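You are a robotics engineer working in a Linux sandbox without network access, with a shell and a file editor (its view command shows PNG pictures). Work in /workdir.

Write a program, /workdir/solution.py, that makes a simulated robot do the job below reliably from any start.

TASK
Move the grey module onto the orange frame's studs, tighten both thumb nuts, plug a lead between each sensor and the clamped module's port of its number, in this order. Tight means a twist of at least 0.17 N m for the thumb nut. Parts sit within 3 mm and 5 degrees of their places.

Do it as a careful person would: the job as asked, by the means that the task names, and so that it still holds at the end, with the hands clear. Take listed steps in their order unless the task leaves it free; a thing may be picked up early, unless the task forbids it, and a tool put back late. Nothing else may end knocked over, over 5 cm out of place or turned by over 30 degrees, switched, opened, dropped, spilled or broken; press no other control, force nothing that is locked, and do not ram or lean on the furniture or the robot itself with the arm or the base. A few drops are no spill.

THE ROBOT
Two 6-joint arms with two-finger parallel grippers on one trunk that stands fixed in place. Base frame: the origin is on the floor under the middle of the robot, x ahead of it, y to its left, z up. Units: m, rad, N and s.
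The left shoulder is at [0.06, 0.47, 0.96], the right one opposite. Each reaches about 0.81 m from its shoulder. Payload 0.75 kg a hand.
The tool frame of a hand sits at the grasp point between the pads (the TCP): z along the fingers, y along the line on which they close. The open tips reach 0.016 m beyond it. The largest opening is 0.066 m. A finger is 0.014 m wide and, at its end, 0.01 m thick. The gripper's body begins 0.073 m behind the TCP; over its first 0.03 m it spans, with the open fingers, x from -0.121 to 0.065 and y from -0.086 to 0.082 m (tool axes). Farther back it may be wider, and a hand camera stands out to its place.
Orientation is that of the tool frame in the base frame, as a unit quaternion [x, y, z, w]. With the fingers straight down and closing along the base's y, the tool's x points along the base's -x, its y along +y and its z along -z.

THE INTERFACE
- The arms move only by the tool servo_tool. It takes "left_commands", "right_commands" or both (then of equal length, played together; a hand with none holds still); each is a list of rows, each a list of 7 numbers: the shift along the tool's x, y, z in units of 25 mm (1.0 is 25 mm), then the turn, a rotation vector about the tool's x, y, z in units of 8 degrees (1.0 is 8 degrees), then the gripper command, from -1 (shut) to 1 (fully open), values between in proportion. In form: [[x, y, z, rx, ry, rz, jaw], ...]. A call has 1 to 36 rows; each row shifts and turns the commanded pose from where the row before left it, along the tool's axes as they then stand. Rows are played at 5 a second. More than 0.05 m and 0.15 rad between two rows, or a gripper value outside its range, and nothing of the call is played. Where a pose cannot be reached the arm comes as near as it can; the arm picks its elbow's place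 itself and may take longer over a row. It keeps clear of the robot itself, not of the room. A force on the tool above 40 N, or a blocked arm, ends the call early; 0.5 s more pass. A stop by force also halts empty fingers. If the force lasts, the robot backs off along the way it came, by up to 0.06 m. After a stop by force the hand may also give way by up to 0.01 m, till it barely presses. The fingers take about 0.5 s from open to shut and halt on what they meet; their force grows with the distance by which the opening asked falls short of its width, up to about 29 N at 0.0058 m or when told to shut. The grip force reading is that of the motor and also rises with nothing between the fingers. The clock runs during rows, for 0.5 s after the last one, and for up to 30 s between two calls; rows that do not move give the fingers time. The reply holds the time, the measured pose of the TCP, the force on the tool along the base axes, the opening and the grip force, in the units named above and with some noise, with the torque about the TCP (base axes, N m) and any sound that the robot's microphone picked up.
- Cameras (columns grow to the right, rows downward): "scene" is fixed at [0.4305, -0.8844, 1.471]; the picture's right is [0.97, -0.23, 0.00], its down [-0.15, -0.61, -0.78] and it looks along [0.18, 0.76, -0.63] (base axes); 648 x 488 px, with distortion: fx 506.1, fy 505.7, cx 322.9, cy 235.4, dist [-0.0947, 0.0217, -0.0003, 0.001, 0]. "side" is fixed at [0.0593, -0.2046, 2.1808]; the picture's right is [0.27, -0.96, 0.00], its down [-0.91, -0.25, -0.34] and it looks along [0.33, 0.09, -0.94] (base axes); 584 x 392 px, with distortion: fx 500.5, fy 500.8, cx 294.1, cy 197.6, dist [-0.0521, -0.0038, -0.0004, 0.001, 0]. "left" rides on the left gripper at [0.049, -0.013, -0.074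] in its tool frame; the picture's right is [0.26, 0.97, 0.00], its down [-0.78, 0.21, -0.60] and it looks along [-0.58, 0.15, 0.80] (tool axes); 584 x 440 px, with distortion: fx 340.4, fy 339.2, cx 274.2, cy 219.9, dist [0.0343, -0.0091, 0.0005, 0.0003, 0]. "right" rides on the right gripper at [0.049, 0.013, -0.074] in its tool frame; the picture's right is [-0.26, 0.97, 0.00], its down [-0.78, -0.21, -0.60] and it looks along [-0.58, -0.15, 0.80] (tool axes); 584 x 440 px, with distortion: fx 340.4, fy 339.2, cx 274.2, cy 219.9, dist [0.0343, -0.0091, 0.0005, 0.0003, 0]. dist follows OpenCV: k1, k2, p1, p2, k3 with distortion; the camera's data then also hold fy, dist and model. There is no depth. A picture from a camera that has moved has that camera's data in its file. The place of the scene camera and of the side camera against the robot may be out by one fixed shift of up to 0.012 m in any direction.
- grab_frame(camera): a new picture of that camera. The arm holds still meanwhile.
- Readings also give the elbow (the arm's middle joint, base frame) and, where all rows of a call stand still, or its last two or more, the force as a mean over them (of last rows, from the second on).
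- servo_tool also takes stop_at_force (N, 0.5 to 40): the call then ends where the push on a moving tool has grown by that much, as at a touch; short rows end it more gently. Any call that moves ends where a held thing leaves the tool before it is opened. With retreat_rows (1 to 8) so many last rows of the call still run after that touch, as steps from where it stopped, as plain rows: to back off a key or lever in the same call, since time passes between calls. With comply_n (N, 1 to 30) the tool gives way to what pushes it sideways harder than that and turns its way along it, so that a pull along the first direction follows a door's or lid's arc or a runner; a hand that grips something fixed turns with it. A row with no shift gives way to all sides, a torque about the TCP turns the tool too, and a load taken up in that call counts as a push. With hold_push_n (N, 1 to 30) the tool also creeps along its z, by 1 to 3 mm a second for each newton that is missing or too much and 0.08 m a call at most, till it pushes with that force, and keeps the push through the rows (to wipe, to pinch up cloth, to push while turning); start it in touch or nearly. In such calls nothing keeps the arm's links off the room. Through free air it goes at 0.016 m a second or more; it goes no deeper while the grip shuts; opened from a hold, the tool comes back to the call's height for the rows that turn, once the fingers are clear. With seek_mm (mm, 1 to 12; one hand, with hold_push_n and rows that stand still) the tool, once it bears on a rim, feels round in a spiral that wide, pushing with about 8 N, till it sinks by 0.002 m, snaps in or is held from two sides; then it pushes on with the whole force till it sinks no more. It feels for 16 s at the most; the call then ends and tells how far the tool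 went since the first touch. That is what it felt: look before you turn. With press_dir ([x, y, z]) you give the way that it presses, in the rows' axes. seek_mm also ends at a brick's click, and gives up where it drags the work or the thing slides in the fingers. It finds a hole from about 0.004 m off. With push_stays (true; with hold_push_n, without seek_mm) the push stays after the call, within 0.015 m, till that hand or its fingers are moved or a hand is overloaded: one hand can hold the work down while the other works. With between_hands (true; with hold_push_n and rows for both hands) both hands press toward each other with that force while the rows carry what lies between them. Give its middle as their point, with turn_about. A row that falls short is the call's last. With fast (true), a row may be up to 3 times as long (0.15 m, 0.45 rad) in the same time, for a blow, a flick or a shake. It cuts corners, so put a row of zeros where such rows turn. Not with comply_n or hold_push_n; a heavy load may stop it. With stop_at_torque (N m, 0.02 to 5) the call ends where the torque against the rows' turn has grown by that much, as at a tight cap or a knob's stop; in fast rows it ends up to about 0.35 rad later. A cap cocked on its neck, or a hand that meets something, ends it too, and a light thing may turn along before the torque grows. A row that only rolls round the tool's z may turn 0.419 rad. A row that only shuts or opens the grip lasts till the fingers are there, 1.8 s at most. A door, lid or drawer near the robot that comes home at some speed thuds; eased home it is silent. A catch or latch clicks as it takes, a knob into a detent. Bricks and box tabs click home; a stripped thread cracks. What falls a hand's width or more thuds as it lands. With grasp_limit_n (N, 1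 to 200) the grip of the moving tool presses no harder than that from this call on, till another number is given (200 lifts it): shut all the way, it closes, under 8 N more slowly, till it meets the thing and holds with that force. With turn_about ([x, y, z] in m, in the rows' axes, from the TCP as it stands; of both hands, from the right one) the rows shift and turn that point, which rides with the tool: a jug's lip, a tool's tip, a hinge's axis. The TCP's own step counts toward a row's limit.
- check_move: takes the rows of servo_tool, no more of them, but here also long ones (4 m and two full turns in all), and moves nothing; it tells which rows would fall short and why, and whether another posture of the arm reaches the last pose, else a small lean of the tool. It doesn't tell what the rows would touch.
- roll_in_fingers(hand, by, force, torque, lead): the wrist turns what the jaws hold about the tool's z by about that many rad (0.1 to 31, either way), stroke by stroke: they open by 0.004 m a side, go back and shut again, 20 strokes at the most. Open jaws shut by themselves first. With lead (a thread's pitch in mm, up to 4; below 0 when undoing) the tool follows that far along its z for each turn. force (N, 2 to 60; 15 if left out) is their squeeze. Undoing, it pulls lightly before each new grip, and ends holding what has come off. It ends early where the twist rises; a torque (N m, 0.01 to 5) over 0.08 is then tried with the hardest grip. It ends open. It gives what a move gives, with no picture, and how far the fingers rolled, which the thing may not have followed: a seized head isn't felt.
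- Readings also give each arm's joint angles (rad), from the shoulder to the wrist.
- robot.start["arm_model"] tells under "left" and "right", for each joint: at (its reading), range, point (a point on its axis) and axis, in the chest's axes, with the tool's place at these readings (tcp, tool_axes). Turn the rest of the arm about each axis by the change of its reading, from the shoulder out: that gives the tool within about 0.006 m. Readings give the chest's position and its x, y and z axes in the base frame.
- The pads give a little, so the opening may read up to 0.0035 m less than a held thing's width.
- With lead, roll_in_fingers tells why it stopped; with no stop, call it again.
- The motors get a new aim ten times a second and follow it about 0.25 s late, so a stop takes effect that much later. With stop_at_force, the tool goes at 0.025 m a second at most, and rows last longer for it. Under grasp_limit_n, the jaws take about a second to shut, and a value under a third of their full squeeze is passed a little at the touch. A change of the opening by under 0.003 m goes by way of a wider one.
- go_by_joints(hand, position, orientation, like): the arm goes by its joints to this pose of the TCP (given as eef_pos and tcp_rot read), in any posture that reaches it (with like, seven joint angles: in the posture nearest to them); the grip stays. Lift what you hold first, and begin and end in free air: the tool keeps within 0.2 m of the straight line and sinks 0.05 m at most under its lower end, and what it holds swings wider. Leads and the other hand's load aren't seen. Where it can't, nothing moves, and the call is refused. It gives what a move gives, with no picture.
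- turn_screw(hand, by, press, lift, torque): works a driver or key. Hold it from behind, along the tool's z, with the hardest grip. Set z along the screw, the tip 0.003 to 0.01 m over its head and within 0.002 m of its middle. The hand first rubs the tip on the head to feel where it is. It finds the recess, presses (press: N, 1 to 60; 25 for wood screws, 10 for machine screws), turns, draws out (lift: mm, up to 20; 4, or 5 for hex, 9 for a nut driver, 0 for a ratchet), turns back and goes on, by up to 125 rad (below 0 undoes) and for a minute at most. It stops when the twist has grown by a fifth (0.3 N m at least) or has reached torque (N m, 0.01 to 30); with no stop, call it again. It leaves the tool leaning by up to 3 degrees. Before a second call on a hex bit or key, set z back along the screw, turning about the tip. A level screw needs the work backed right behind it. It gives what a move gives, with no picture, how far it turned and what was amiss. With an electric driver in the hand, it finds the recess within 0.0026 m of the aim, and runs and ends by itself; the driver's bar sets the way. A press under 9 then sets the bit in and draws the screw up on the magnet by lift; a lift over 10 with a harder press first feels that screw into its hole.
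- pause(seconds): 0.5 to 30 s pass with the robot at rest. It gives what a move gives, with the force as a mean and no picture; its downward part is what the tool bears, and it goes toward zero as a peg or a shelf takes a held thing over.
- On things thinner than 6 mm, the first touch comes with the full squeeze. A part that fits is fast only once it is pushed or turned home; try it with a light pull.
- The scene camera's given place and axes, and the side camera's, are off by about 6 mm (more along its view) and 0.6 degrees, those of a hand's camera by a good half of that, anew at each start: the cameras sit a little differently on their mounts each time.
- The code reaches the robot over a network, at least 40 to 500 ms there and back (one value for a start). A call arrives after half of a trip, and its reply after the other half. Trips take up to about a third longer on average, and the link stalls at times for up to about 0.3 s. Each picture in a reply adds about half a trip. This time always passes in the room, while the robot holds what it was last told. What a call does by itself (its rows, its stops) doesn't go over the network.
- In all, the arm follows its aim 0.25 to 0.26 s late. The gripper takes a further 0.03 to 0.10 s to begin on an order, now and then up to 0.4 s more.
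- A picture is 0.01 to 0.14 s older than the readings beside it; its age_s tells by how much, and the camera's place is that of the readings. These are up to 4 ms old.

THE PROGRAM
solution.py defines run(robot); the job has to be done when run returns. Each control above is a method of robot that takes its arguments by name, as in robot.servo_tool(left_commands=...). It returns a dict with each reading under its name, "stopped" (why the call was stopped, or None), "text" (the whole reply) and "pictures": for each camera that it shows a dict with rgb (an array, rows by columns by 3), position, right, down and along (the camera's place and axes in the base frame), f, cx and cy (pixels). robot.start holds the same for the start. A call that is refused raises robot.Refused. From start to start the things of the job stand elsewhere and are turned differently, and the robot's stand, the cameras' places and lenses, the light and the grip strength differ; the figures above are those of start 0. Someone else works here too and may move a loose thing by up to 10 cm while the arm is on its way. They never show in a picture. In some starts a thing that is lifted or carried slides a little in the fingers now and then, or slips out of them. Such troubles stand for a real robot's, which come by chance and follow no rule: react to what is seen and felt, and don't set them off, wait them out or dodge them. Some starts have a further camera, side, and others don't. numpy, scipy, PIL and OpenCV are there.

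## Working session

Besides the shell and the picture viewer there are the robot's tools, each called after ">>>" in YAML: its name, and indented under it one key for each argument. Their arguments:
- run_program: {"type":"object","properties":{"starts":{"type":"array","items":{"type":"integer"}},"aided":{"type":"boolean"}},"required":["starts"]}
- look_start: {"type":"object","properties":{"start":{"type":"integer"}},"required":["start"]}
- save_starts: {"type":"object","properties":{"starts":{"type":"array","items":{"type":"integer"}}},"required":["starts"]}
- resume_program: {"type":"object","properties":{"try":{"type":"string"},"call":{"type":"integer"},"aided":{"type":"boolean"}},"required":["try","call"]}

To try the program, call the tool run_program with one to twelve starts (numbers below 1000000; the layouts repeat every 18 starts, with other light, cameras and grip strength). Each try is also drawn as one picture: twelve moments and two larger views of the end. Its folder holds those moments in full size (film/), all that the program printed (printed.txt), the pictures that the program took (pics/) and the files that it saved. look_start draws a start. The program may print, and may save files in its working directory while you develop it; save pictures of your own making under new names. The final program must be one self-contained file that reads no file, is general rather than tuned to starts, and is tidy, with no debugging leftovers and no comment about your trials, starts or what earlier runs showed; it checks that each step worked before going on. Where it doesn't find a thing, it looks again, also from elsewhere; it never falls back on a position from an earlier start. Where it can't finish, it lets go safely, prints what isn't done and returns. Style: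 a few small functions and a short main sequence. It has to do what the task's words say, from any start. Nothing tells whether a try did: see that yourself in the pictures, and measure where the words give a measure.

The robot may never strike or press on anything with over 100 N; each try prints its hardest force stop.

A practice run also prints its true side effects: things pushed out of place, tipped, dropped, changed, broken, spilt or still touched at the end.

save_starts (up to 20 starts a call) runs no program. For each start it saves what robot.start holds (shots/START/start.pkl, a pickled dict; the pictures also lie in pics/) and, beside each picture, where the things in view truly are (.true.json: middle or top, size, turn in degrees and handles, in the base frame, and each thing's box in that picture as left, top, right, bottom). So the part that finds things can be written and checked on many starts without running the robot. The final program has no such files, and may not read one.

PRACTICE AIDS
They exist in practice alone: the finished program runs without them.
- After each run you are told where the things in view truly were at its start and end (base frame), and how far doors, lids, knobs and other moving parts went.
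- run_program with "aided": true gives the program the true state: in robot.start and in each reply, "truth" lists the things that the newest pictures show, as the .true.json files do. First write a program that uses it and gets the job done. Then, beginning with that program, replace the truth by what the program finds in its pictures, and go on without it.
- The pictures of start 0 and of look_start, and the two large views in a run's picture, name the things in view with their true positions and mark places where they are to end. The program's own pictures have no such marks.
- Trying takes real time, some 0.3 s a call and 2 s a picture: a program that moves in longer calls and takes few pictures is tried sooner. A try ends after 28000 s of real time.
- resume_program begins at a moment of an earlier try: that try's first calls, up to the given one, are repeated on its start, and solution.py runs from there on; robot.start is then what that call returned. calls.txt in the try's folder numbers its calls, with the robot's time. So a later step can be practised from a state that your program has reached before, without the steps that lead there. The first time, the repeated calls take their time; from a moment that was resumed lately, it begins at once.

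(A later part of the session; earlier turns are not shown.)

```bash
cd /workdir && cat src/30_see.py src/40_parts.py src/50_sight.py
```

```text
# ---------------------------------------------------------------- pictures, and fitting a part's edges to them

LIGHT, WARM, ANY = range(3)


class View:
    """A picture, the pose of its camera (T) and the mask of pixels that the fingers leave free."""

    def __init__(self, picture):
        self.rgb = picture['rgb']
        self.height, self.width = self.rgb.shape[:2]
        self.focal = np.array([picture['f'], picture.get('fy', picture['f'])])
        self.centre = np.array([picture['cx'], picture['cy']])
        self.dist = np.array(picture.get('dist', np.zeros(5)), float)
        R = np.array([picture['right'], picture['down'], picture['along']]).T
        self.T = pose(Rotation.from_matrix(R).as_matrix(), picture['position'])
        self.free = np.ones((self.height, self.width), np.uint8)
        colour = self.rgb.astype(np.float32)
        grey = colour.mean(2)
        self.white = max(np.percentile(grey, 90), 40)
        self.channels = np.dstack([grey, .7 * (colour[..., 0] - colour[..., 2])]) / self.white

    def pixels(self, P):
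        """Pixels of points given in the camera's axes."""
        x, y = np.moveaxis(np.clip(P[..., :2] / np.maximum(P[..., 2:], 1e-3), -2, 2), -1, 0)
        r = np.minimum(x * x + y * y, 1.5)
        k1, k2, p1, p2 = self.dist[:4]
        d = 1 + k1 * r + k2 * r * r
        return np.stack([x * d + 2 * p1 * x * y + p2 * (r + 2 * x * x),
                         y * d + p1 * (r + 2 * y * y) + 2 * p2 * x * y], -1) * self.focal + self.centre

    def project(self, points):
        return self.pixels(apply(inv(self.T), points))

    def rays(self, pixels):
        K = np.array([[self.focal[0], 0, self.centre[0]], [0, self.focal[1], self.centre[1]], [0, 0, 1]])
        m = cv2.undistortPoints(np.asarray(pixels, float).reshape(-1, 1, 2), K, self.dist).reshape(-1, 2)
        return np.c_[m, np.ones(len(m))] @ self.T[:3, :3].T

    def sample(self, image, points):
        """The image's values at a grid of points, and where they are seen."""
        u = self.project(points).astype(np.float32)
        return (cv2.remap(image, u[..., 0], u[..., 1], cv2.INTER_LINEAR),
                cv2.remap(self.free, u[..., 0], u[..., 1], cv2.INTER_NEAREST) > 0)

    def cover(self, points, margin=4):
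        """Masks the hull of these points (camera axes)."""
        hull = cv2.convexHull(np.int32(np.clip(self.pixels(points), -2000, 2000)))
        cv2.fillConvexPoly(self.free, hull, 0)
        cv2.polylines(self.free, [hull], True, 0, 2 * margin)


def edge_points(points, along, outward, channel, sign):
    """Rows of point, tangent, outward way, channel, and sign of inside less outside (0: either)."""
    n = len(points)
    return np.c_[points, np.broadcast_to(along, (n, 3)), np.broadcast_to(outward, (n, 3)),
                 np.full(n, channel), np.full(n, sign)]


def segment(a, b, outward, channel, sign, n):
    a, b = np.asarray(a, float), np.asarray(b, float)
    return edge_points(a + np.outer((np.arange(n) + .5) / n * .9 + .05, b - a), unit(b - a), outward, channel, sign)


def circle(centre, radius, channel, sign, n=16):
    outward = about(2, np.arange(n) * 2 * np.pi / n)[..., 0]
    return edge_points(centre + radius * outward, np.cross(Z, outward), outward, channel, sign)


def arc(z, radius, eye, near, channel, sign, n=16, centre=(0, 0)):
    """The near or the far half of a circle round the z axis."""
    E = circle(np.array([*centre, z]), radius, channel, sign, n)
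    facing = ((eye - E[:, :3]) * E[:, 6:9]).sum(1) / norm(eye - E[:, :3], axis=1)
    return E[facing > .1 if near else facing < -.1]


def rectangle(centre, hx, hy, channel, sign, nx=4, ny=4):
    c = np.asarray(centre, float)
    return np.vstack([segment(c + s * a - b, c + s * a + b, s * unit(a), channel, sign, n)
                      for a, b, n in ((hx * X, hy * Y, ny), (hy * Y, hx * X, nx)) for s in (1, -1)])


def outline(low, high, eye, channel, sign, counts, bevel=0., foot=True):
    """The silhouette of a box with rounded edges."""
    box, E = np.array([low, high], float), [np.zeros((0, 11))]
    for a, sb, sc in itertools.product(range(3), (-1, 1), (-1, 1)):
        b, c = (a + 1) % 3, (a + 2) % 3
        p, corner, outward = box[0].copy(), np.zeros(3), np.zeros(3)
        p[b], p[c], corner[b], corner[c] = box[int(sb > 0), b], box[int(sc > 0), c], sb, sc
        facing = (eye - p) * corner
        if facing[b] * facing[c] < 0 and (foot or a == 2 or p[2] > low[2]):
            outward[b], outward[c] = sb * abs(facing[c]), sc * abs(facing[b])
            p += (unit(outward) - corner) * bevel
            E.append(segment(p, p + np.eye(3)[a] * (box[1, a] - box[0, a]), unit(outward), channel, sign, counts[a]))
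    return np.vstack(E)


def flanks(r0, r1, z0, z1, eye, channel, sign, n=4, centre=(0, 0)):
    """The two sides of a cylinder or cone along z."""
    c = np.array([*centre, 0.])
    half = np.arccos(min(1, r0 / max(norm((eye - c)[:2]), 1e-6)))
    return np.vstack([segment(c + o * r0 + z0 * Z, c + o * r1 + z1 * Z, o, channel, sign, n)
                      for o in about(2, heading(eye - c) + np.array([half, -half]))[..., 0]])


def unhidden(E, eye, boxes, inset=1.5 * MM):
    """The edge points that no box hides from the eye."""
    length = norm(eye - E[:, :3], axis=1)
    way = (eye - E[:, :3]) / length[:, None] + 1e-9
    seen = np.ones(len(E), bool)
    for low, high in boxes:
        a, b = (np.add(low, inset) - E[:, :3]) / way, (np.subtract(high, inset) - E[:, :3]) / way
        enter, leave = np.minimum(a, b).max(1), np.maximum(a, b).min(1)
        seen &= ~((enter < leave) & (leave > 0) & (enter < length))
    return E[seen]


def match_edges(view, C, E, reach):
    """For the model points in view (C: model to camera): point, normal, pixels to the nearest edge, its weight."""
    P = apply(C, E[:, :3])
    u = view.pixels(P)
    seen = (P[:, 2] > .02) & (u > 3).all(1) & (u < [view.width - 4, view.height - 4]).all(1)
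    seen[seen] = view.free[u[seen, 1].astype(int), u[seen, 0].astype(int)] > 0
    E, P, u = E[seen], P[seen], u[seen]
    if not len(E):
        return P, u, np.zeros(0), np.zeros(0)
    along, outward = (view.pixels(P + E[:, k:k + 3] @ C[:3, :3].T * MM) - u for k in (3, 6))
    along /= norm(along, axis=1, keepdims=True) + 1e-9
    normal = np.c_[-along[:, 1], along[:, 0]]
    normal *= np.sign((outward * normal).sum(1) + 1e-12)[:, None]
    steps = np.arange(-np.ceil(reach) - 2, np.ceil(reach) + 3)
    lines = [(u[:, None] + steps[:, None] * normal[:, None] + s * along[:, None]).astype(np.float32)
             for s in (0, -1.2, 1.2)]
    profile = np.mean([cv2.remap(view.channels, g[..., 0], g[..., 1], cv2.INTER_LINEAR,
                                 borderMode=cv2.BORDER_REPLICATE) for g in lines], 0)
    free = cv2.remap(view.free, lines[0][..., 0], lines[0][..., 1], cv2.INTER_NEAREST)[:, 1:-1] > 0
    fall, channel, sign = profile[:, :-2] - profile[:, 2:], E[:, 9:10], E[:, 10:]
    single = np.where(channel == LIGHT, fall[..., 0], fall[..., 1])
    g = np.where(channel == ANY, norm(fall, axis=2), np.where(sign == 0, np.abs(single), single * sign)) * free
    peaks = (g[:, 1:-1] >= g[:, :-2]) & (g[:, 1:-1] > g[:, 2:])
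    score = np.sqrt(np.maximum(g[:, 1:-1], 0)) * peaks * np.exp(-.5 * (steps[2:-2] / (.8 * reach)) ** 2)
    k, each = score.argmax(1) + 1, np.arange(len(E))
    a, b, c = g[each, k - 1], g[each, k], g[each, k + 1]
    offset = steps[k + 1] + np.clip(.5 * (a - c) / np.minimum(a - 2 * b + c, -1e-6), -.6, .6)
    return P, normal, offset, np.clip((b - .025) / .08, 0, 1) * (score.max(1) > 0)


class Fit:
    """Pose T of a model fitted to some views, given a guess with its covariance and the search widths in pixels."""

    def __init__(self, views, model, guess, covariance, reaches=(12, 8, 5, 3, 2, 2), start=None):
        self.T, prior = guess if start is None else start, inv(covariance)
        for reach in reaches:
            J, offset, weight = (np.concatenate(part) for part in zip(*(self.measure(v, model, reach) for v in views)))
            step, scale = np.zeros(6), max(reach / 3, .6)
            for _ in range(4):
                w = weight / (1 + ((offset - J @ step) / scale) ** 2) ** 2 / (2 * scale) ** 2
                self.information = (J.T * w) @ J
                step = np.linalg.solve(self.information + prior, (J.T * w) @ offset - prior @ gap(self.T, guess))
            self.T = nudged(self.T, step)
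        self.support = (weight * (np.abs(offset - J @ step) < reach / 2)).sum()
        self.share = self.support / max(len(offset), 1)

    def measure(self, view, model, reach):
        C = inv(view.T) @ self.T
        P, normal, offset, weight = match_edges(view, C, model(inv(C)[:3, 3]), reach)
        g = normal * view.focal
        g = np.c_[g, -(g * P[:, :2]).sum(1) / P[:, 2]] / P[:, 2:]
        R = view.T[:3, :3]
        return np.c_[g @ R.T, np.cross(P - C[:3, 3], g) @ R.T], offset, weight


# ---------------------------------------------------------------- the parts' shapes

# Frame: origin on the middle of its plate, x from the sensors toward the studs.
PLATE, FEET, PLATE_HEIGHT = np.array([.1, .15]), np.array([.09, .175]), .042
SENSORS = np.array([[-.0562, y, .036] for y in (.114, .038, -.038, -.114)])
SENSOR_LABELS = SENSORS * [0, 1, 0] + [-.0853, 0, 0]
STUDS = np.array([[.051, .108, .012], [.051, -.108, .012]])
FRAME_BLOCKS = [((x - .0137, y - .0137, 0), (x + .0137, y + .0137, z)) for x, y, z in SENSORS]
FRAME_BLOCKS += [((.0717, -.0597, 0), (.0827, .0597, .0117))]
# Module: origin under the middle of its flange; the ports in the order of their numbers.
FLANGE, BODY = np.array([.0258, .122, .003]), ((-.0274, -.0657, .003), (.0274, .0657, .045))
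PORTS = np.array([[.0077, y, .046] for y in (.048, .016, -.016, -.048)])
HOLES = np.array([[.0109, .108, .003], [.0109, -.108, .003]])
SEAT, STUD_HEIGHT = flat(STUDS[0, 0] - HOLES[0, 0], 0, .0013), .0143
# Nut: origin under its neck. Plug: origin on its tip, z toward the lead.
NUT_RADIUS, NECK_RADIUS, NUT_NECK, NUT_HEIGHT = .0122, .008, .0075, .02
PLUG = dict(tip=.0045, tip_end=.009, ring=.0075, ring_end=.021, body=.007, body_end=.044, boot=.0035, boot_end=.054)


def frame_edges(eye, fine=True):
    E = [outline((*-PLATE, -.0117), (*PLATE, 0), eye, WARM, 1, (25, 36, 2), .0015),
         outline(*FRAME_BLOCKS[-1], eye, WARM, -1, (2, 14, 2))]
    for block, socket, label in zip(FRAME_BLOCKS, SENSORS, SENSOR_LABELS):
        E += [outline(*block, eye, LIGHT, -1, (4, 4, 4), .001), rectangle(label, .0111, .0152, WARM, -1)]
        E += [circle(socket, .0088, LIGHT, 1)] * fine
    return unhidden(np.vstack(E), eye, FRAME_BLOCKS)


def module_edges(eye):
    rim = rectangle((0, 0, FLANGE[2]), *FLANGE[:2], ANY, 0, 8, 40)
    E = [outline(*BODY, eye, ANY, 0, (5, 16, 5), .003, foot=False), rim[np.abs(rim[:, 1]) > .075],
         rectangle((-.01535, 0, BODY[1][2]), .00815, .0622, LIGHT, 1, 3, 16)]
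    E += [circle(port, .0085, ANY, 0) for port in PORTS] + [circle(port, .0043, LIGHT, -1, 10) for port in PORTS]
    E += [circle(hole, .00335, LIGHT, -1, 10) for hole in HOLES]
    return unhidden(np.vstack(E), eye, [BODY])


def nut_edges(eye):
    foot = np.vstack([flanks(NECK_RADIUS, NECK_RADIUS, 0, NUT_NECK, eye, LIGHT, -1, 5),
                      arc(0, NECK_RADIUS, eye, True, LIGHT, -1)])
    way = eye - foot[:, :3]
    under = foot[:, :2] + way[:, :2] * ((NUT_NECK - foot[:, 2]) / np.maximum(way[:, 2], 1e-6))[:, None]
    return np.vstack([circle(NUT_HEIGHT * Z, NUT_RADIUS - .3 * MM, ANY, 0, 36), foot[norm(under, axis=1) > .013],
                      flanks(NUT_RADIUS, NUT_RADIUS, NUT_NECK, NUT_HEIGHT, eye, ANY, 0, 6),
                      arc(NUT_NECK, NUT_RADIUS - .2 * MM, eye, True, ANY, 0, 24)])


def plug_edges(eye, p=PLUG):
    from_tip = eye[2] < p['tip_end']
    return np.vstack([flanks(p['tip'], p['tip'], .001, p['tip_end'] - .002, eye, ANY, 0, 3),
                      arc(.0003, p['tip'] - .0004, eye, not from_tip, ANY, 0, 12),
                      flanks(p['ring'], p['ring'], p['tip_end'], p['ring_end'], eye, ANY, 0, 6),
                      arc(p['tip_end'], p['ring'], eye, True, ANY, 0), arc(p['ring_end'], p['ring'], eye, True, LIGHT, 0),
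                      flanks(p['body'], p['body'], p['ring_end'] + .002, p['body_end'] - .001, eye, LIGHT, -1, 9),
                      flanks(p['boot'], p['boot'] * .8, p['body_end'] + .003, p['boot_end'], eye, LIGHT, -1, 3)])


def finger_edges(width):
    x, z, E = .0027, .0163, []
    for s in (1, -1):
        y = s * width / 2
        E += [segment((x - .0049, y, z), (x + .0049, y, z), Z, LIGHT, -1, 5),
              segment((x - .0049, y, z), (x - .0255, y + s * .0057, -.041), -X, LIGHT, -1, 20),
              segment((x + .0049, y + s * .0025, z), (x + .0145, y + s * .0224, -.031), X + s * Y + Z, LIGHT, -1, 24)[:16]]
    return np.vstack(E)


def finger_hulls(width):
    """Corner points (tool axes) of solids that hide as much of a hand's picture as the fingers do."""
    wedge = np.array([[-2.2, 0, 16.3], [7.6, 0, 16.3], [7.6, 2.5, 16.3], [-23, 5, -41], [19, 5, -41], [19, 27, -41],
                      [-23, 27, -41], [-40, 8, -70], [-40, 45, -70]])
    root = np.array([[x, y, z] for x in (-24, 21) for y in (8, 50) for z in (-30, -62)])
    return [(hull * MM + [0, width / 2, 0]) * [1, s, 1] for hull in (wedge, root) for s in (1, -1)]


# ---------------------------------------------------------------- the room


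class Room:
    """What is known of the things on the table, as boxes to keep clear of."""

    def __init__(self):
        self.frame, self.boxes, self.depth = None, {}, .62

    @property
    def table(self):
        return .88 if self.frame is None else self.frame[2, 3] - PLATE_HEIGHT

    def put(self, name, T, low, high):
        self.boxes[name] = (inv(T), np.add(high, low) / 2, np.subtract(high, low) / 2)

    def clear(self, kind):
        self.boxes = {name: box for name, box in self.boxes.items() if name[0] != kind}

    def set_frame(self, T):
        self.frame = T
        self.put('plate', T, (*-PLATE, -PLATE_HEIGHT), (*PLATE, 0))
        self.put('feet', T, (*-FEET, -PLATE_HEIGHT), (*FEET, .004 - PLATE_HEIGHT))
        for k, block in enumerate(FRAME_BLOCKS):
            self.put(('block', k), T, *block)

    def distance(self, points):
        """Beyond `depth` stand things that lean back from the work; they count as a sloping wall."""
        height = points[..., 2] - self.table
        least = np.minimum(height, self.depth + .45 * height - points[..., 0])
        for T, centre, half in self.boxes.values():
            out = np.abs(apply(T, points) - centre) - half
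            least = np.minimum(least, norm(np.maximum(out, 0), axis=-1) + np.minimum(out.max(-1), 0))
        return least


# ---------------------------------------------------------------- looking, and measuring the arms against the frame


def mounting(side):
    """Pose of a hand's camera in its tool, as built."""
    R = np.array([[.2555 * side, .9668, 0], [-.776, .205 * side, -.5965], [-.5767, .1524 * side, .8026]]).T
    return pose(Rotation.from_matrix(R).as_matrix(), (.0485, -.013 * side, -.074))


def look(arm):
    """A new picture from an arm's camera, placed by the true pose of the hand."""
    view = View(arm.robot.grab_frame(camera=arm.hand)['pictures'][arm.hand])
    view.arm, view.reading, view.rounding, view.gape = arm, arm.reading, arm.rounding, arm.width
    view.T = arm.pose @ arm.lens
    for hull in finger_hulls(arm.width):
        view.cover(apply(inv(arm.lens), hull))
    return view


def measure_lens(arm, views):
    """Finds how the camera sits on the hand from where it sees the fingers."""
    steps, built = [], mounting(arm.side)
    for view in views:
        bare = View.__new__(View)
        bare.__dict__.update(view.__dict__, T=np.eye(4), free=np.ones_like(view.free))
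        fit = Fit([bare], lambda eye: finger_edges(view.gape), inv(built), spread(.004, .005), (25, 16, 10, 6, 4, 3, 2, 2))
        steps.append((fit.support, gap(inv(fit.T), built)))
    best = max(support for support, _ in steps)
    return nudged(built, np.median([step for support, step in steps if support > .9 * best], 0))


def best_pose(arm, poses, costs=0., margin=.015, opening=None, alone=False):
    """Index of the pose that is reached best, or None; clear of things, joints off their limits, little travel."""
    qs = np.array([arm.joints_for(T) for T in poses]).reshape(-1, 6)
    cost = costs + 4 * np.maximum(.3 - arm.slack(qs), 0) + .05 * np.abs(qs - arm.joints).sum(1)
    for k in np.argsort(cost):
        if arm.slack(qs[k]) > 0 and arm.clearance(qs[k], opening, alone)[0] > margin:
            return k
    return None


def face(arm, target, distance, turn=0., tilt=25 * DEG, roll=0.):
    """Points a hand's camera at a target, as near to the given way (turn: off the line from the shoulder) as it can."""
    aim = mounting(arm.side)[:3, 3], unit([-.36, .1 * arm.side, .93])
    changes = np.array(list(itertools.product((0, -20, 20, -40, 40), (0, 12, -12, 25, 40), (0, -40, 40, 90, -90), (0, 20, 40))))
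    poses = []
    for more_turn, more_tilt, more_roll, farther in changes:
        R = leaning(heading(target - arm.shoulder) + turn + more_turn * DEG, tilt + more_tilt * DEG, roll + more_roll * DEG)
        poses.append(pose(R, target - R @ (aim[0] + aim[1] * distance * (1 + farther / 100))))
    k = best_pose(arm, poses, np.abs(changes) @ [.01, .015, .005, .02], margin=.035)
    if k is None:
        raise Trouble('the %s camera cannot be brought to bear' % arm.hand)
    arm.move(poses[k])
    return look(arm)


def overhead(view, z, centre, half, step):
    """Grid of points on a level plane; rows run along x, columns along y."""
    xs, ys = (np.arange(c - h, c + h, step) for c, h in zip(centre, np.broadcast_to(half, 2)))
    return np.stack(np.broadcast_arrays(xs[:, None], ys, z), -1)


def matches(features, seen, grid, pattern, radius, yaws, count):
    """Best (score, pose) of a pattern, a function of a part's own x and y, on a map of features."""
    step = grid[1, 0, 0] - grid[0, 0, 0]
    x, y = np.mgrid[-int(radius / step):int(radius / step) + 1, -int(radius / step):int(radius / step) + 1] * step
    maps = np.atleast_3d(features * (seen if features.ndim == 2 else seen[..., None])).astype(np.float32)
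    scores = []
    for yaw in yaws:
        kernel = np.atleast_3d(pattern(x * np.cos(yaw) + y * np.sin(yaw), y * np.cos(yaw) - x * np.sin(yaw)))
        kernel = kernel.astype(np.float32) / np.abs(kernel).sum(dtype=np.float32)
        scores.append(sum(cv2.filter2D(maps[..., k], -1, kernel[..., k], borderType=cv2.BORDER_CONSTANT)
                          for k in range(maps.shape[2])))
    scores, found, near = np.array(scores), [], max(2, int(radius / step / 3))
    for _ in range(count):
        a, i, j = np.unravel_index(scores.argmax(), scores.shape)
        found.append((scores[a, i, j], flat(*grid[i, j], yaws[a])))
        scores[np.abs(wrap(yaws - yaws[a])) < 1, max(i - near, 0):i + near + 1, max(j - near, 0):j + near + 1] = -9
    return found


def inside(x, y, hx, hy):
    return (np.abs(x) < hx) & (np.abs(y) < hy)


def orange(view):
    r, g, b = np.moveaxis(view.rgb.astype(np.float32), 2, 0)
    return ((r > 1.45 * b + 12) & (r > 1.15 * g) & (r > .4 * view.white)).astype(np.float32)


def frame_pattern(x, y):
    plate = 2. * inside(x, y, *PLATE) - inside(x, y, *(PLATE + .04))
    return plate - 3. * sum(inside(x + .066, y - sensor[1], .03, .016) for sensor in SENSORS)


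def fit_frame(view, guess, covariance, rough=(18, 12, 8, 5)):
    start = Fit([view], lambda eye: frame_edges(eye, False), guess, covariance, rough).T if rough else None
    return Fit([view], frame_edges, guess, covariance, (4, 3, 2, 2), start)


def anchored(view):
    """Corrects the pose of a view's camera by what it shows of the frame."""
    frame = view.arm.room.frame
    fit = fit_frame(view, frame, carried(spread(1.2 * MM, .3 * DEG), view.T, frame[:3, 3]), (5,))
    say('anchor', mmdeg(gap(fit.T, frame)), int(fit.support))  #DEV
    if fit.support > 50:
        view.T = frame @ inv(fit.T) @ view.T
    return view


def find_frame(view, centre=(.5, 0, .78), half=.4):
    """The frame's fit in a view whose camera may be some degrees out."""
    grid = overhead(view, centre[2], centre[:2], half, .005)
    colour, seen = view.sample(2 * orange(view) - 1, grid)
    found = matches(colour, seen, grid, frame_pattern, .24, np.arange(0, 360, 6) * DEG, 4)
    fit = max((fit_frame(view, T, spread(.03, .07)) for _, T in found), key=lambda f: f.support)
    return fit if fit.support > 110 and fit.share > .6 else None


class Calibration:
    """Joint offsets and camera mounts of both arms, and the frame's pose, from all sightings of the frame."""

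    PRIOR = np.r_[np.tile(np.r_[[1.2 * DEG] * 3, [2.5 * DEG] * 3, [.6 * MM] * 3, [.15 * DEG] * 3], 2), 1, 1, 1, 1]

    def __init__(self, arms, room):
        self.arms, self.room, self.sightings, self.state = arms, room, [], np.zeros(28)
        self.lenses = [arm.lens for arm in arms]

    def predict(self, state, k, reading, rounding):
        own = state[12 * k:12 * k + 12]
        hand = shifted(self.arms[k].tool_at(reading + own[:6]), rounding)
        return hand @ nudged(self.lenses[k], own[6:]), flat(*state[24:])

    def add(self, view, fit):
        if not self.sightings:
            self.state[24:] = *fit.T[:3, 3], heading(fit.T[:3, 0])
        noise = inv(fit.information + 1e3 * np.eye(6)) + carried(spread(.35 * MM, .07 * DEG), view.T, fit.T[:3, 3])
        self.sightings = self.sightings[-39:] + [(self.arms.index(view.arm), view.reading, view.rounding,
                                                  inv(view.T) @ fit.T, np.linalg.cholesky(inv(noise)).T)]

    def solve(self):
        for _ in range(3):
            H, b = np.diag(self.PRIOR ** -2.), -np.r_[self.state[:24], np.zeros(4)] / self.PRIOR ** 2
            for k, reading, rounding, C, weight in self.sightings:
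                def miss(state):
                    camera, frame = self.predict(state, k, reading, rounding)
                    return weight @ gap(camera @ C, frame)
                r, J = miss(self.state), np.zeros((6, 28))
                for i in [*range(12 * k, 12 * k + 12), *range(24, 28)]:
                    J[:, i] = (miss(self.state + 1e-5 * np.eye(28)[i]) - r) / 1e-5
                trust = 1 / (1 + r @ r / 20) if len(self.sightings) > 6 else 1
                H, b = H + trust * J.T @ J, b - trust * J.T @ r
            self.state += np.linalg.solve(H, b)
        for k, arm in enumerate(self.arms):
            arm.offsets = self.state[12 * k:12 * k + 6].copy()
            arm.lens = nudged(self.lenses[k], self.state[12 * k + 6:12 * k + 12])
        self.room.set_frame(flat(*self.state[24:]))
```

```bash
cd /workdir && cat src/55_find.py src/60_job.py src/61_fit_in.py src/62_module.py
```

```text
# ---------------------------------------------------------------- finding the loose things


def best_fit(views, model, guesses, covariance, reaches=(8, 5, 3, 2)):
    return max((Fit(views, model, T, covariance, reaches) for T in guesses), key=lambda fit: fit.support)


def contrast(view, grid, size):
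    """Brightness on a grid against that of the surroundings, and where it is seen."""
    grey, seen = view.sample(view.channels[..., 0], grid)
    sigma = size / (grid[1, 0, 0] - grid[0, 0, 0])
    weight = seen.astype(np.float32)
    around = cv2.GaussianBlur(grey * weight, (0, 0), sigma) / (cv2.GaussianBlur(weight, (0, 0), sigma) + 1e-4)
    return np.clip((grey - around) / (around + .1), -.6, .6), seen


def module_pattern(x, y):
    ports = [np.hypot(x - px, y - py) for px, py, _ in PORTS]
    label = inside(x + .01535, y, .008, .062) * 1.
    body = inside(x, y, *BODY[1][:2]) * .25 - inside(x, y, *np.add(BODY[1][:2], .012)) * .25
    pattern = label - .45 * inside(x + .01535, y, .018, .07) + body + sum(1. * (r < .008) - 3.5 * (r < .0043) for r in ports)
    return pattern + .3 * inside(x, y, *BODY[1][:2])


def find_module(view, z, centre, half):
    """Fit of the module standing at height z near the centre, or None."""
    grid = overhead(view, z + BODY[1][2], centre[:2], np.add(half, .08), .002)
    found = matches(*contrast(view, grid, .03), grid, module_pattern, .085, np.arange(0, 360, 5) * DEG, 6)
    level, loose = spread([.006, .006, .003], [.01, .01, .06]), spread(.008, .1)
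    fit = best_fit([view], module_edges, [shifted(T, -BODY[1][2] * Z) for _, T in found], level)
    guesses = [fit.T, fit.T @ flat(0, 0, 0, np.pi)]
    fit = best_fit([view], module_edges, guesses, level)
    if fit.share < .65:
        top = pose(p=BODY[1][2] * Z)
        guesses = [T @ top @ pose(about(axis, a)) @ inv(top) for T in guesses for axis in (0, 1) for a in (-.12, .12)]
        fit = best_fit([view], module_edges, guesses + [fit.T], loose, (10, 8, 5, 3, 2))
    return fit if fit.support > 90 and fit.share > .52 else None


def yellow(view):
    hue, saturation, value = np.moveaxis(cv2.cvtColor(view.rgb.astype(np.float32), cv2.COLOR_RGB2HSV), 2, 0)
    return ((hue > 31) & (hue < 70) & (saturation > .22) & (value > .35 * view.white)).astype(np.float32)


def nut_pattern(x, y):
    r = np.hypot(x, y)
    return 3. * (r < .0105) - (r > .015) * (r < .023)


def find_nuts(view, z, centre, half):
    """Places of the nuts that stand at height z near the centre."""
    grid = overhead(view, z + NUT_HEIGHT, centre[:2], np.add(half, .025), .0015)
    found = matches(*view.sample(2 * yellow(view) - 1, grid), grid, nut_pattern, .024, np.zeros(1), 5)
    fits = [Fit([view], nut_edges, shifted(T, -NUT_HEIGHT * Z), spread([.004, .004, .002], .01), (5, 4, 3))
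            for score, T in found if score > .7]
    places = []
    for fit in sorted(fits, key=lambda fit: -fit.support):
        if fit.support > 18 and all(norm(fit.T[:3, 3] - p) > .022 for p in places):
            places.append(fit.T[:3, 3])
    return places


# ---------------------------------------------------------------- the job


class Job:
    """The two arms and all that they have learnt."""

    def __init__(self, robot):
        self.robot, self.room = robot, Room()
        self.left, self.right = self.arms = [Arm(robot, hand, self.room) for hand in SIDE]
        self.left.other, self.right.other = self.right, self.left
        for arm in self.arms:
            arm.lens = mounting(arm.side)
        self.calibration, self.module, self.nuts, self.turned = None, None, [], {}


def park(arm):
    T = pose(leaning(0, 0), arm.shoulder + [.24, -.06 * arm.side, .08])
    if np.abs(arm.joints_for(T) - arm.joints).max() > .1:
        arm.move(T)


def first_sight(job):
    """Finds the frame from high up and measures the cameras' mounts on the way."""
    for arm in job.arms:
        park(arm)
    for target, roll in itertools.product(((.48, 0, .78), (.45, .15, .78), (.45, -.15, .78)), (0, 2.4)):
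        views = []
        for arm in job.arms:
            views.append([look(arm), face(arm, np.array(target), .4, roll=roll)])
            park(arm)
            arm.lens = measure_lens(arm, views[-1])
        for arm, (_, view) in zip(job.arms, views):
            view.T = shifted(arm.tool_at(view.reading), view.rounding) @ arm.lens
        found = [(view, fit) for _, view in views if (fit := find_frame(view))]
        if found:
            return found
    raise Trouble('the orange frame is nowhere to be seen')


def survey(job):
    """Learns where the frame is, and how far each joint's reading is off, by looking at it from many sides."""
    found = first_sight(job)
    job.calibration = calibration = Calibration(job.arms, job.room)
    for view, fit in found:
        calibration.add(view, fit)
    calibration.solve()
    job.room.depth = job.room.frame[0, 3] + PLATE[0] + .02
    for arm in job.arms:
        good = 0
        for turn, tilt, roll, distance in ((0, 20, 0, .26), (30, 15, 80, .24), (-30, 55, 140, .24), (35, 60, -140, .22),
                                           (0, 30, -70, .2), (-25, 45, 0, .2), (20, 35, 40, .3), (-20, 25, -30, .3)):
            view = face(arm, job.room.frame[:3, 3], distance, turn * DEG, tilt * DEG, roll * DEG)
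            fit = find_frame(view, job.room.frame[:3, 3], .3)
            if fit:
                calibration.add(view, fit)
                calibration.solve()
                good += 1
            if good == 6:
                break
        if good < 4:
            raise Trouble('the %s camera does not make out the frame' % arm.hand)
        park(arm)


# ---------------------------------------------------------------- putting a held part into its place


def bear_down(arm, goal, point, forces, near=1. * MM):
    """Lowers a point of the tool toward where it is in `goal`, ever harder; gives the height that is left."""
    def height():
        return apply(arm.pose, point)[2] - apply(goal, point)[2]

    for force in forces:
        for _ in range(8):
            before = height()
            arm.press(shifted(goal, max(before - .003, 0) * Z), point, -force * Z)
            if height() < near:
                return height()
            if before - height() < .7 * MM or not force:
                break
    return height()


def feel_in(arm, measure, rim, attempt, tries=14):
    """Tries a held part at the likeliest places till attempt(goal, point) gets it home.

    measure() gives the tool's pose with the part at home, and the part's foot in the tool's axes."""
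    spots = np.stack(np.mgrid[-12:13, -12:13], -1).reshape(-1, 2) * .4 * MM
    belief = np.exp(-.5 * (norm(spots, axis=1) / (1.3 * MM)) ** 2)
    reach = np.exp(-.5 * (norm(spots[:, None] - spots, axis=2) / (1.3 * MM)) ** 2)
    for _ in range(tries):
        home, point = measure()
        goal = shifted(home, [*spots[(reach @ belief).argmax()], 0])
        arm.settle(shifted(goal, (rim + .003) * Z), point, 1.2 * MM, 4)
        done = attempt(goal, point)
        touch = apply(arm.pose, point) - apply(home, point)
        say('peck', (goal - home)[:2, 3] * 1000, 'at', touch * 1000, done)  #DEV
        if done:
            return
        belief *= 1 - .8 * np.exp(-(norm(spots - touch[:2], axis=1) / (1.3 * MM)) ** 4)
        arm.press(arm.pose, point, 0 * Z)
        arm.slide(shifted(arm.pose, (rim + .005 - touch[2]) * Z))
    raise Trouble('the part does not go into its place')


def is_fast(arm, point):
    """Whether a held part stays in its place under a light pull."""
    before = arm.pose
    arm.press(shifted(before, .005 * Z), point, 3 * Z)
    rise = (apply(arm.pose, point) - apply(before, point))[2]
    say('pull', round(rise * 1000, 1))  #DEV
    return rise < .003


def let_go(arm, opening=WIDEST, rise=.06):
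    arm.press(arm.pose, (0, 0, 0), 0 * Z)
    arm.grip(opening)
    arm.slide(shifted(arm.pose, rise * Z))


def put_down(arm, T, opening=WIDEST):
    """Sets a held part down where the tool comes to pose T."""
    arm.move(shifted(T, .03 * Z), .6)
    arm.slide(shifted(T, .004 * Z))
    bear_down(arm, shifted(T, -.003 * Z), np.zeros(3), (0, 1, 3))
    let_go(arm, opening)


# ---------------------------------------------------------------- the module

MODULE_BALLS = np.array([(0, y, .026, .029) for y in (-.045, -.015, .015, .045)]
                        + [(x, y, .003, .006) for x in (-.02, .02) for y in (-.117, -.085, .085, .117)])


def search_places(job, arm, near=None):
    """Points to look at: round where a thing was last, then all over the arm's part of the table."""
    last = [] if near is None else [(*near[:2], job.room.table)]
    around = ((-.04, .3), (.1, .3), (.14, .15), (.08, .48), (-.1, .16), (-.08, .48), (0, 0))
    return np.array(last + [job.room.frame[:3, 3] + (x, y * arm.side, -PLATE_HEIGHT) for x, y in around])


def from_above(arm, point, distance, attempt=0):
    return face(arm, np.asarray(point), distance, (0, .5, -.5)[attempt % 3], 32 * DEG, (2.6, -2.6)[attempt % 2] * arm.side)


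def overview(job, arm, point, distance, attempt):
    """A view of a place from above, by this arm unless the place is on the other's side."""
    arm = arm if point[1] * arm.side > -.04 else arm.other
    park(arm.other)
    try:
        return from_above(arm, point, distance, attempt)
    except Trouble:
        return face(arm, point, distance + .12, tilt=60 * DEG)


def place_module(room, T):
    room.put('module', T, *BODY)
    room.put('flange', T, FLANGE * [-1, -1, 0], FLANGE)


def module_in(job, view, point, half):
    """Pose of the module in a view, standing on the table, the plate or the studs; or None."""
    plate = job.room.frame[2, 3]
    fits = [find_module(view, z, point, half) for z in (job.room.table, plate + .005)]
    fits = [Fit([view], module_edges, fit.T, spread(.01, .1), (4, 3, 2, 2)) for fit in fits if fit]
    return max(fits, key=lambda fit: fit.support).T if fits else None


def locate_module(job, near=None):
    arms = job.arms if near is None or near[1] > job.room.frame[1, 3] - .02 else job.arms[::-1]
    for arm in arms:
        park(arm.other)
        for attempt, point in enumerate(search_places(job, arm, near)):
            T = module_in(job, from_above(arm, point, .33, attempt), point, .22)
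            if T is not None:
                place_module(job.room, T)
                T = module_in(job, from_above(arm, T[:3, 3], .22, attempt), T[:3, 3], .05)
            if T is not None:
                place_module(job.room, T)
                return T
    raise Trouble('the module is nowhere to be seen')


def module_grips():
    """Tool poses in the module's axes that take its body across the width, and what each costs."""
    grips, costs = [], []
    for tilt, way, roll, along in itertools.product(np.r_[0:40:10, 40:61:5] * DEG, (1, -1), (0, np.pi), np.arange(5) * .0125):
        R = leaning(way * np.pi / 2, tilt, roll)
        grips.append(pose(R, np.array([0, -way * along, .025 + .004 * np.sin(tilt)]) - .008 * R[:, 2]))
        costs.append(.6 * tilt ** 2 + 25 * along)
    return grips, np.array(costs)


def grip_costs(job, arm, grips, T):
    """For each grip, what it costs this arm to come down on the module at T; infinite where it cannot."""
    boxes = dict(job.room.boxes)
    place_module(job.room, T)
    qs = np.array([[arm.joints_for(shifted(T @ G, lift * Z)) for G in grips] for lift in (0, .03, .06)])
    room = np.min([arm.clearance(q, WIDEST, alone=True) for q in qs], 0)
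    job.room.boxes = boxes
    free = arm.slack(qs).min(0)
    smooth = np.abs(qs[0] - qs[2]).max(1) < .8
    return np.where((free > .02) & (room > .0015) & smooth, 4 * np.maximum(.25 - free, 0) + 30 * np.maximum(.07 - free, 0), np.inf)


def module_plan(job, T):
    """The next carry (arm, grip, where to): to the studs, or to a stop from which an arm can get it there.

    At the end of an arm's reach the module goes onto the studs leaning back a little."""
    frame, (grips, costs) = job.room.frame, module_grips()
    leans, line = np.array([0, 3, 6, 9]) * DEG, HOLES[0, 0] * X
    seats = [frame @ SEAT @ pose(about(1, -a), line + (FLANGE[0] + line[0]) * a * Z) @ pose(p=-line) for a in leans]
    stops = [frame @ flat(.008, y, SEAT[2, 3]) for y in (.05, .02, -.02)]
    stops += [flat(*T[:3, 3], heading(T[:3, 0]) + turn) for turn in (1.5, -1.5)]
    places = seats + stops
    table = np.array([[grip_costs(job, arm, grips, place) for place in places + [T]] for arm in job.arms])
    legs = table[:, :, None] + table[:, None, :-1] + costs + .7
    onward = np.r_[8 * leans, np.full(len(stops), np.inf)]
    for _ in range(2):
        onward[len(seats):] = (legs[:, len(seats):-1].min((0, 3)) + onward).min(1)
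    total = legs[:, -1] + onward[:, None]
    if not np.isfinite(total.min()):
        raise Trouble('no grip gets the module to the studs')
    k, goal, grip = np.unravel_index(total.argmin(), total.shape)
    return job.arms[k], grips[grip], places[goal], goal < len(seats)


def pick_module(job, arm, T, grip):
    arm.grip(WIDEST)
    arm.move(shifted(T @ grip, .055 * Z))
    arm.settle(shifted(T @ grip, .045 * Z), within=2 * MM, tries=3)
    fit = Fit([look(arm)], module_edges, T, spread(.004, .03), (16, 10, 6, 4, 3))
    if fit.share < .4 or norm(gap(fit.T, T)[:3]) > .008:
        raise Trouble('the module is no longer where it was')
    arm.slide(T @ grip)
    if arm.settle(T @ grip, within=2 * MM, tries=3) < 5 * MM:
        arm.grip(0., grasp_limit_n=200)
    if abs(arm.width - 2 * BODY[1][0]) > .005:
        raise Trouble('the %s hand missed the module' % arm.hand)
    for name in ('module', 'flange'):
        job.room.boxes.pop(name, None)
    arm.carry(MODULE_BALLS, grip)
    arm.slide(shifted(arm.pose, .07 * Z))


def held_module(arm, grip):
    """The grip on the module as the other hand's camera shows it; the module can slide and swing between the pads."""
    view, guess = anchored(look(arm.other)), arm.pose @ inv(grip)
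    free = carried(spread([.006, .002, .006], [.012, .12, .012]), arm.pose, guess[:3, 3])
    starts = [arm.pose @ pose(about(1, a * DEG)) @ inv(grip) for a in (0, 4, -4, 9, -9, 15, -15)]
    starts += [guess @ pose(p=step) for step in (.007 * Y, -.007 * Y, -.007 * Z)]
    fit = max((Fit([view], module_edges, guess, free, (12, 8, 5, 3, 2), T) for T in starts), key=lambda f: f.support)
    say('held', mmdeg(gap(fit.T, guess)), int(fit.support), round(fit.share, 2))  #DEV
    return inv(fit.T) @ arm.pose if fit.support > 55 else grip


def carry_module(job, T):
    """One carry of the module."""
    arm, grip, place, last = module_plan(job, T)
    park(arm.other)
    pick_module(job, arm, T, grip)
    job.module = place

    def measure():
        seen = held_module(arm, grip)
        return place @ seen, apply(inv(seen), HOLES[0, 0] * X)

    try:
        arm.move(shifted(place @ grip, .04 * Z), .6)
        from_above(arm.other, place[:3, 3] + [0, -.06 * arm.side, .03], .21)
        if last:
            rim = job.room.frame[2, 3] + STUD_HEIGHT - apply(place, HOLES[0, 0] * X)[2]
            feel_in(arm, measure, rim, lambda goal, point: bear_down(arm, goal, point, (0, 2, 5, 8)) < 2.5 * MM)
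            let_go(arm)
        else:
            put_down(arm, measure()[0])
    finally:
        place_module(job.room, place)


def mount_module(job):
    seat = job.room.frame @ SEAT
    for _ in range(4):
        job.module = locate_module(job, None if job.module is None else job.module[:3, 3])
        miss = gap(job.module, seat)
        say('module at', job.module[:3, 3] * 1000, 'miss', mmdeg(miss), tr(job, 'module'))  #DEV
        if norm(miss[:3]) < .004 and norm(miss[3:]) < 2 * DEG:
            place_module(job.room, seat)
            return
        carry_module(job, job.module)
    raise Trouble('the module does not sit on the studs')
```

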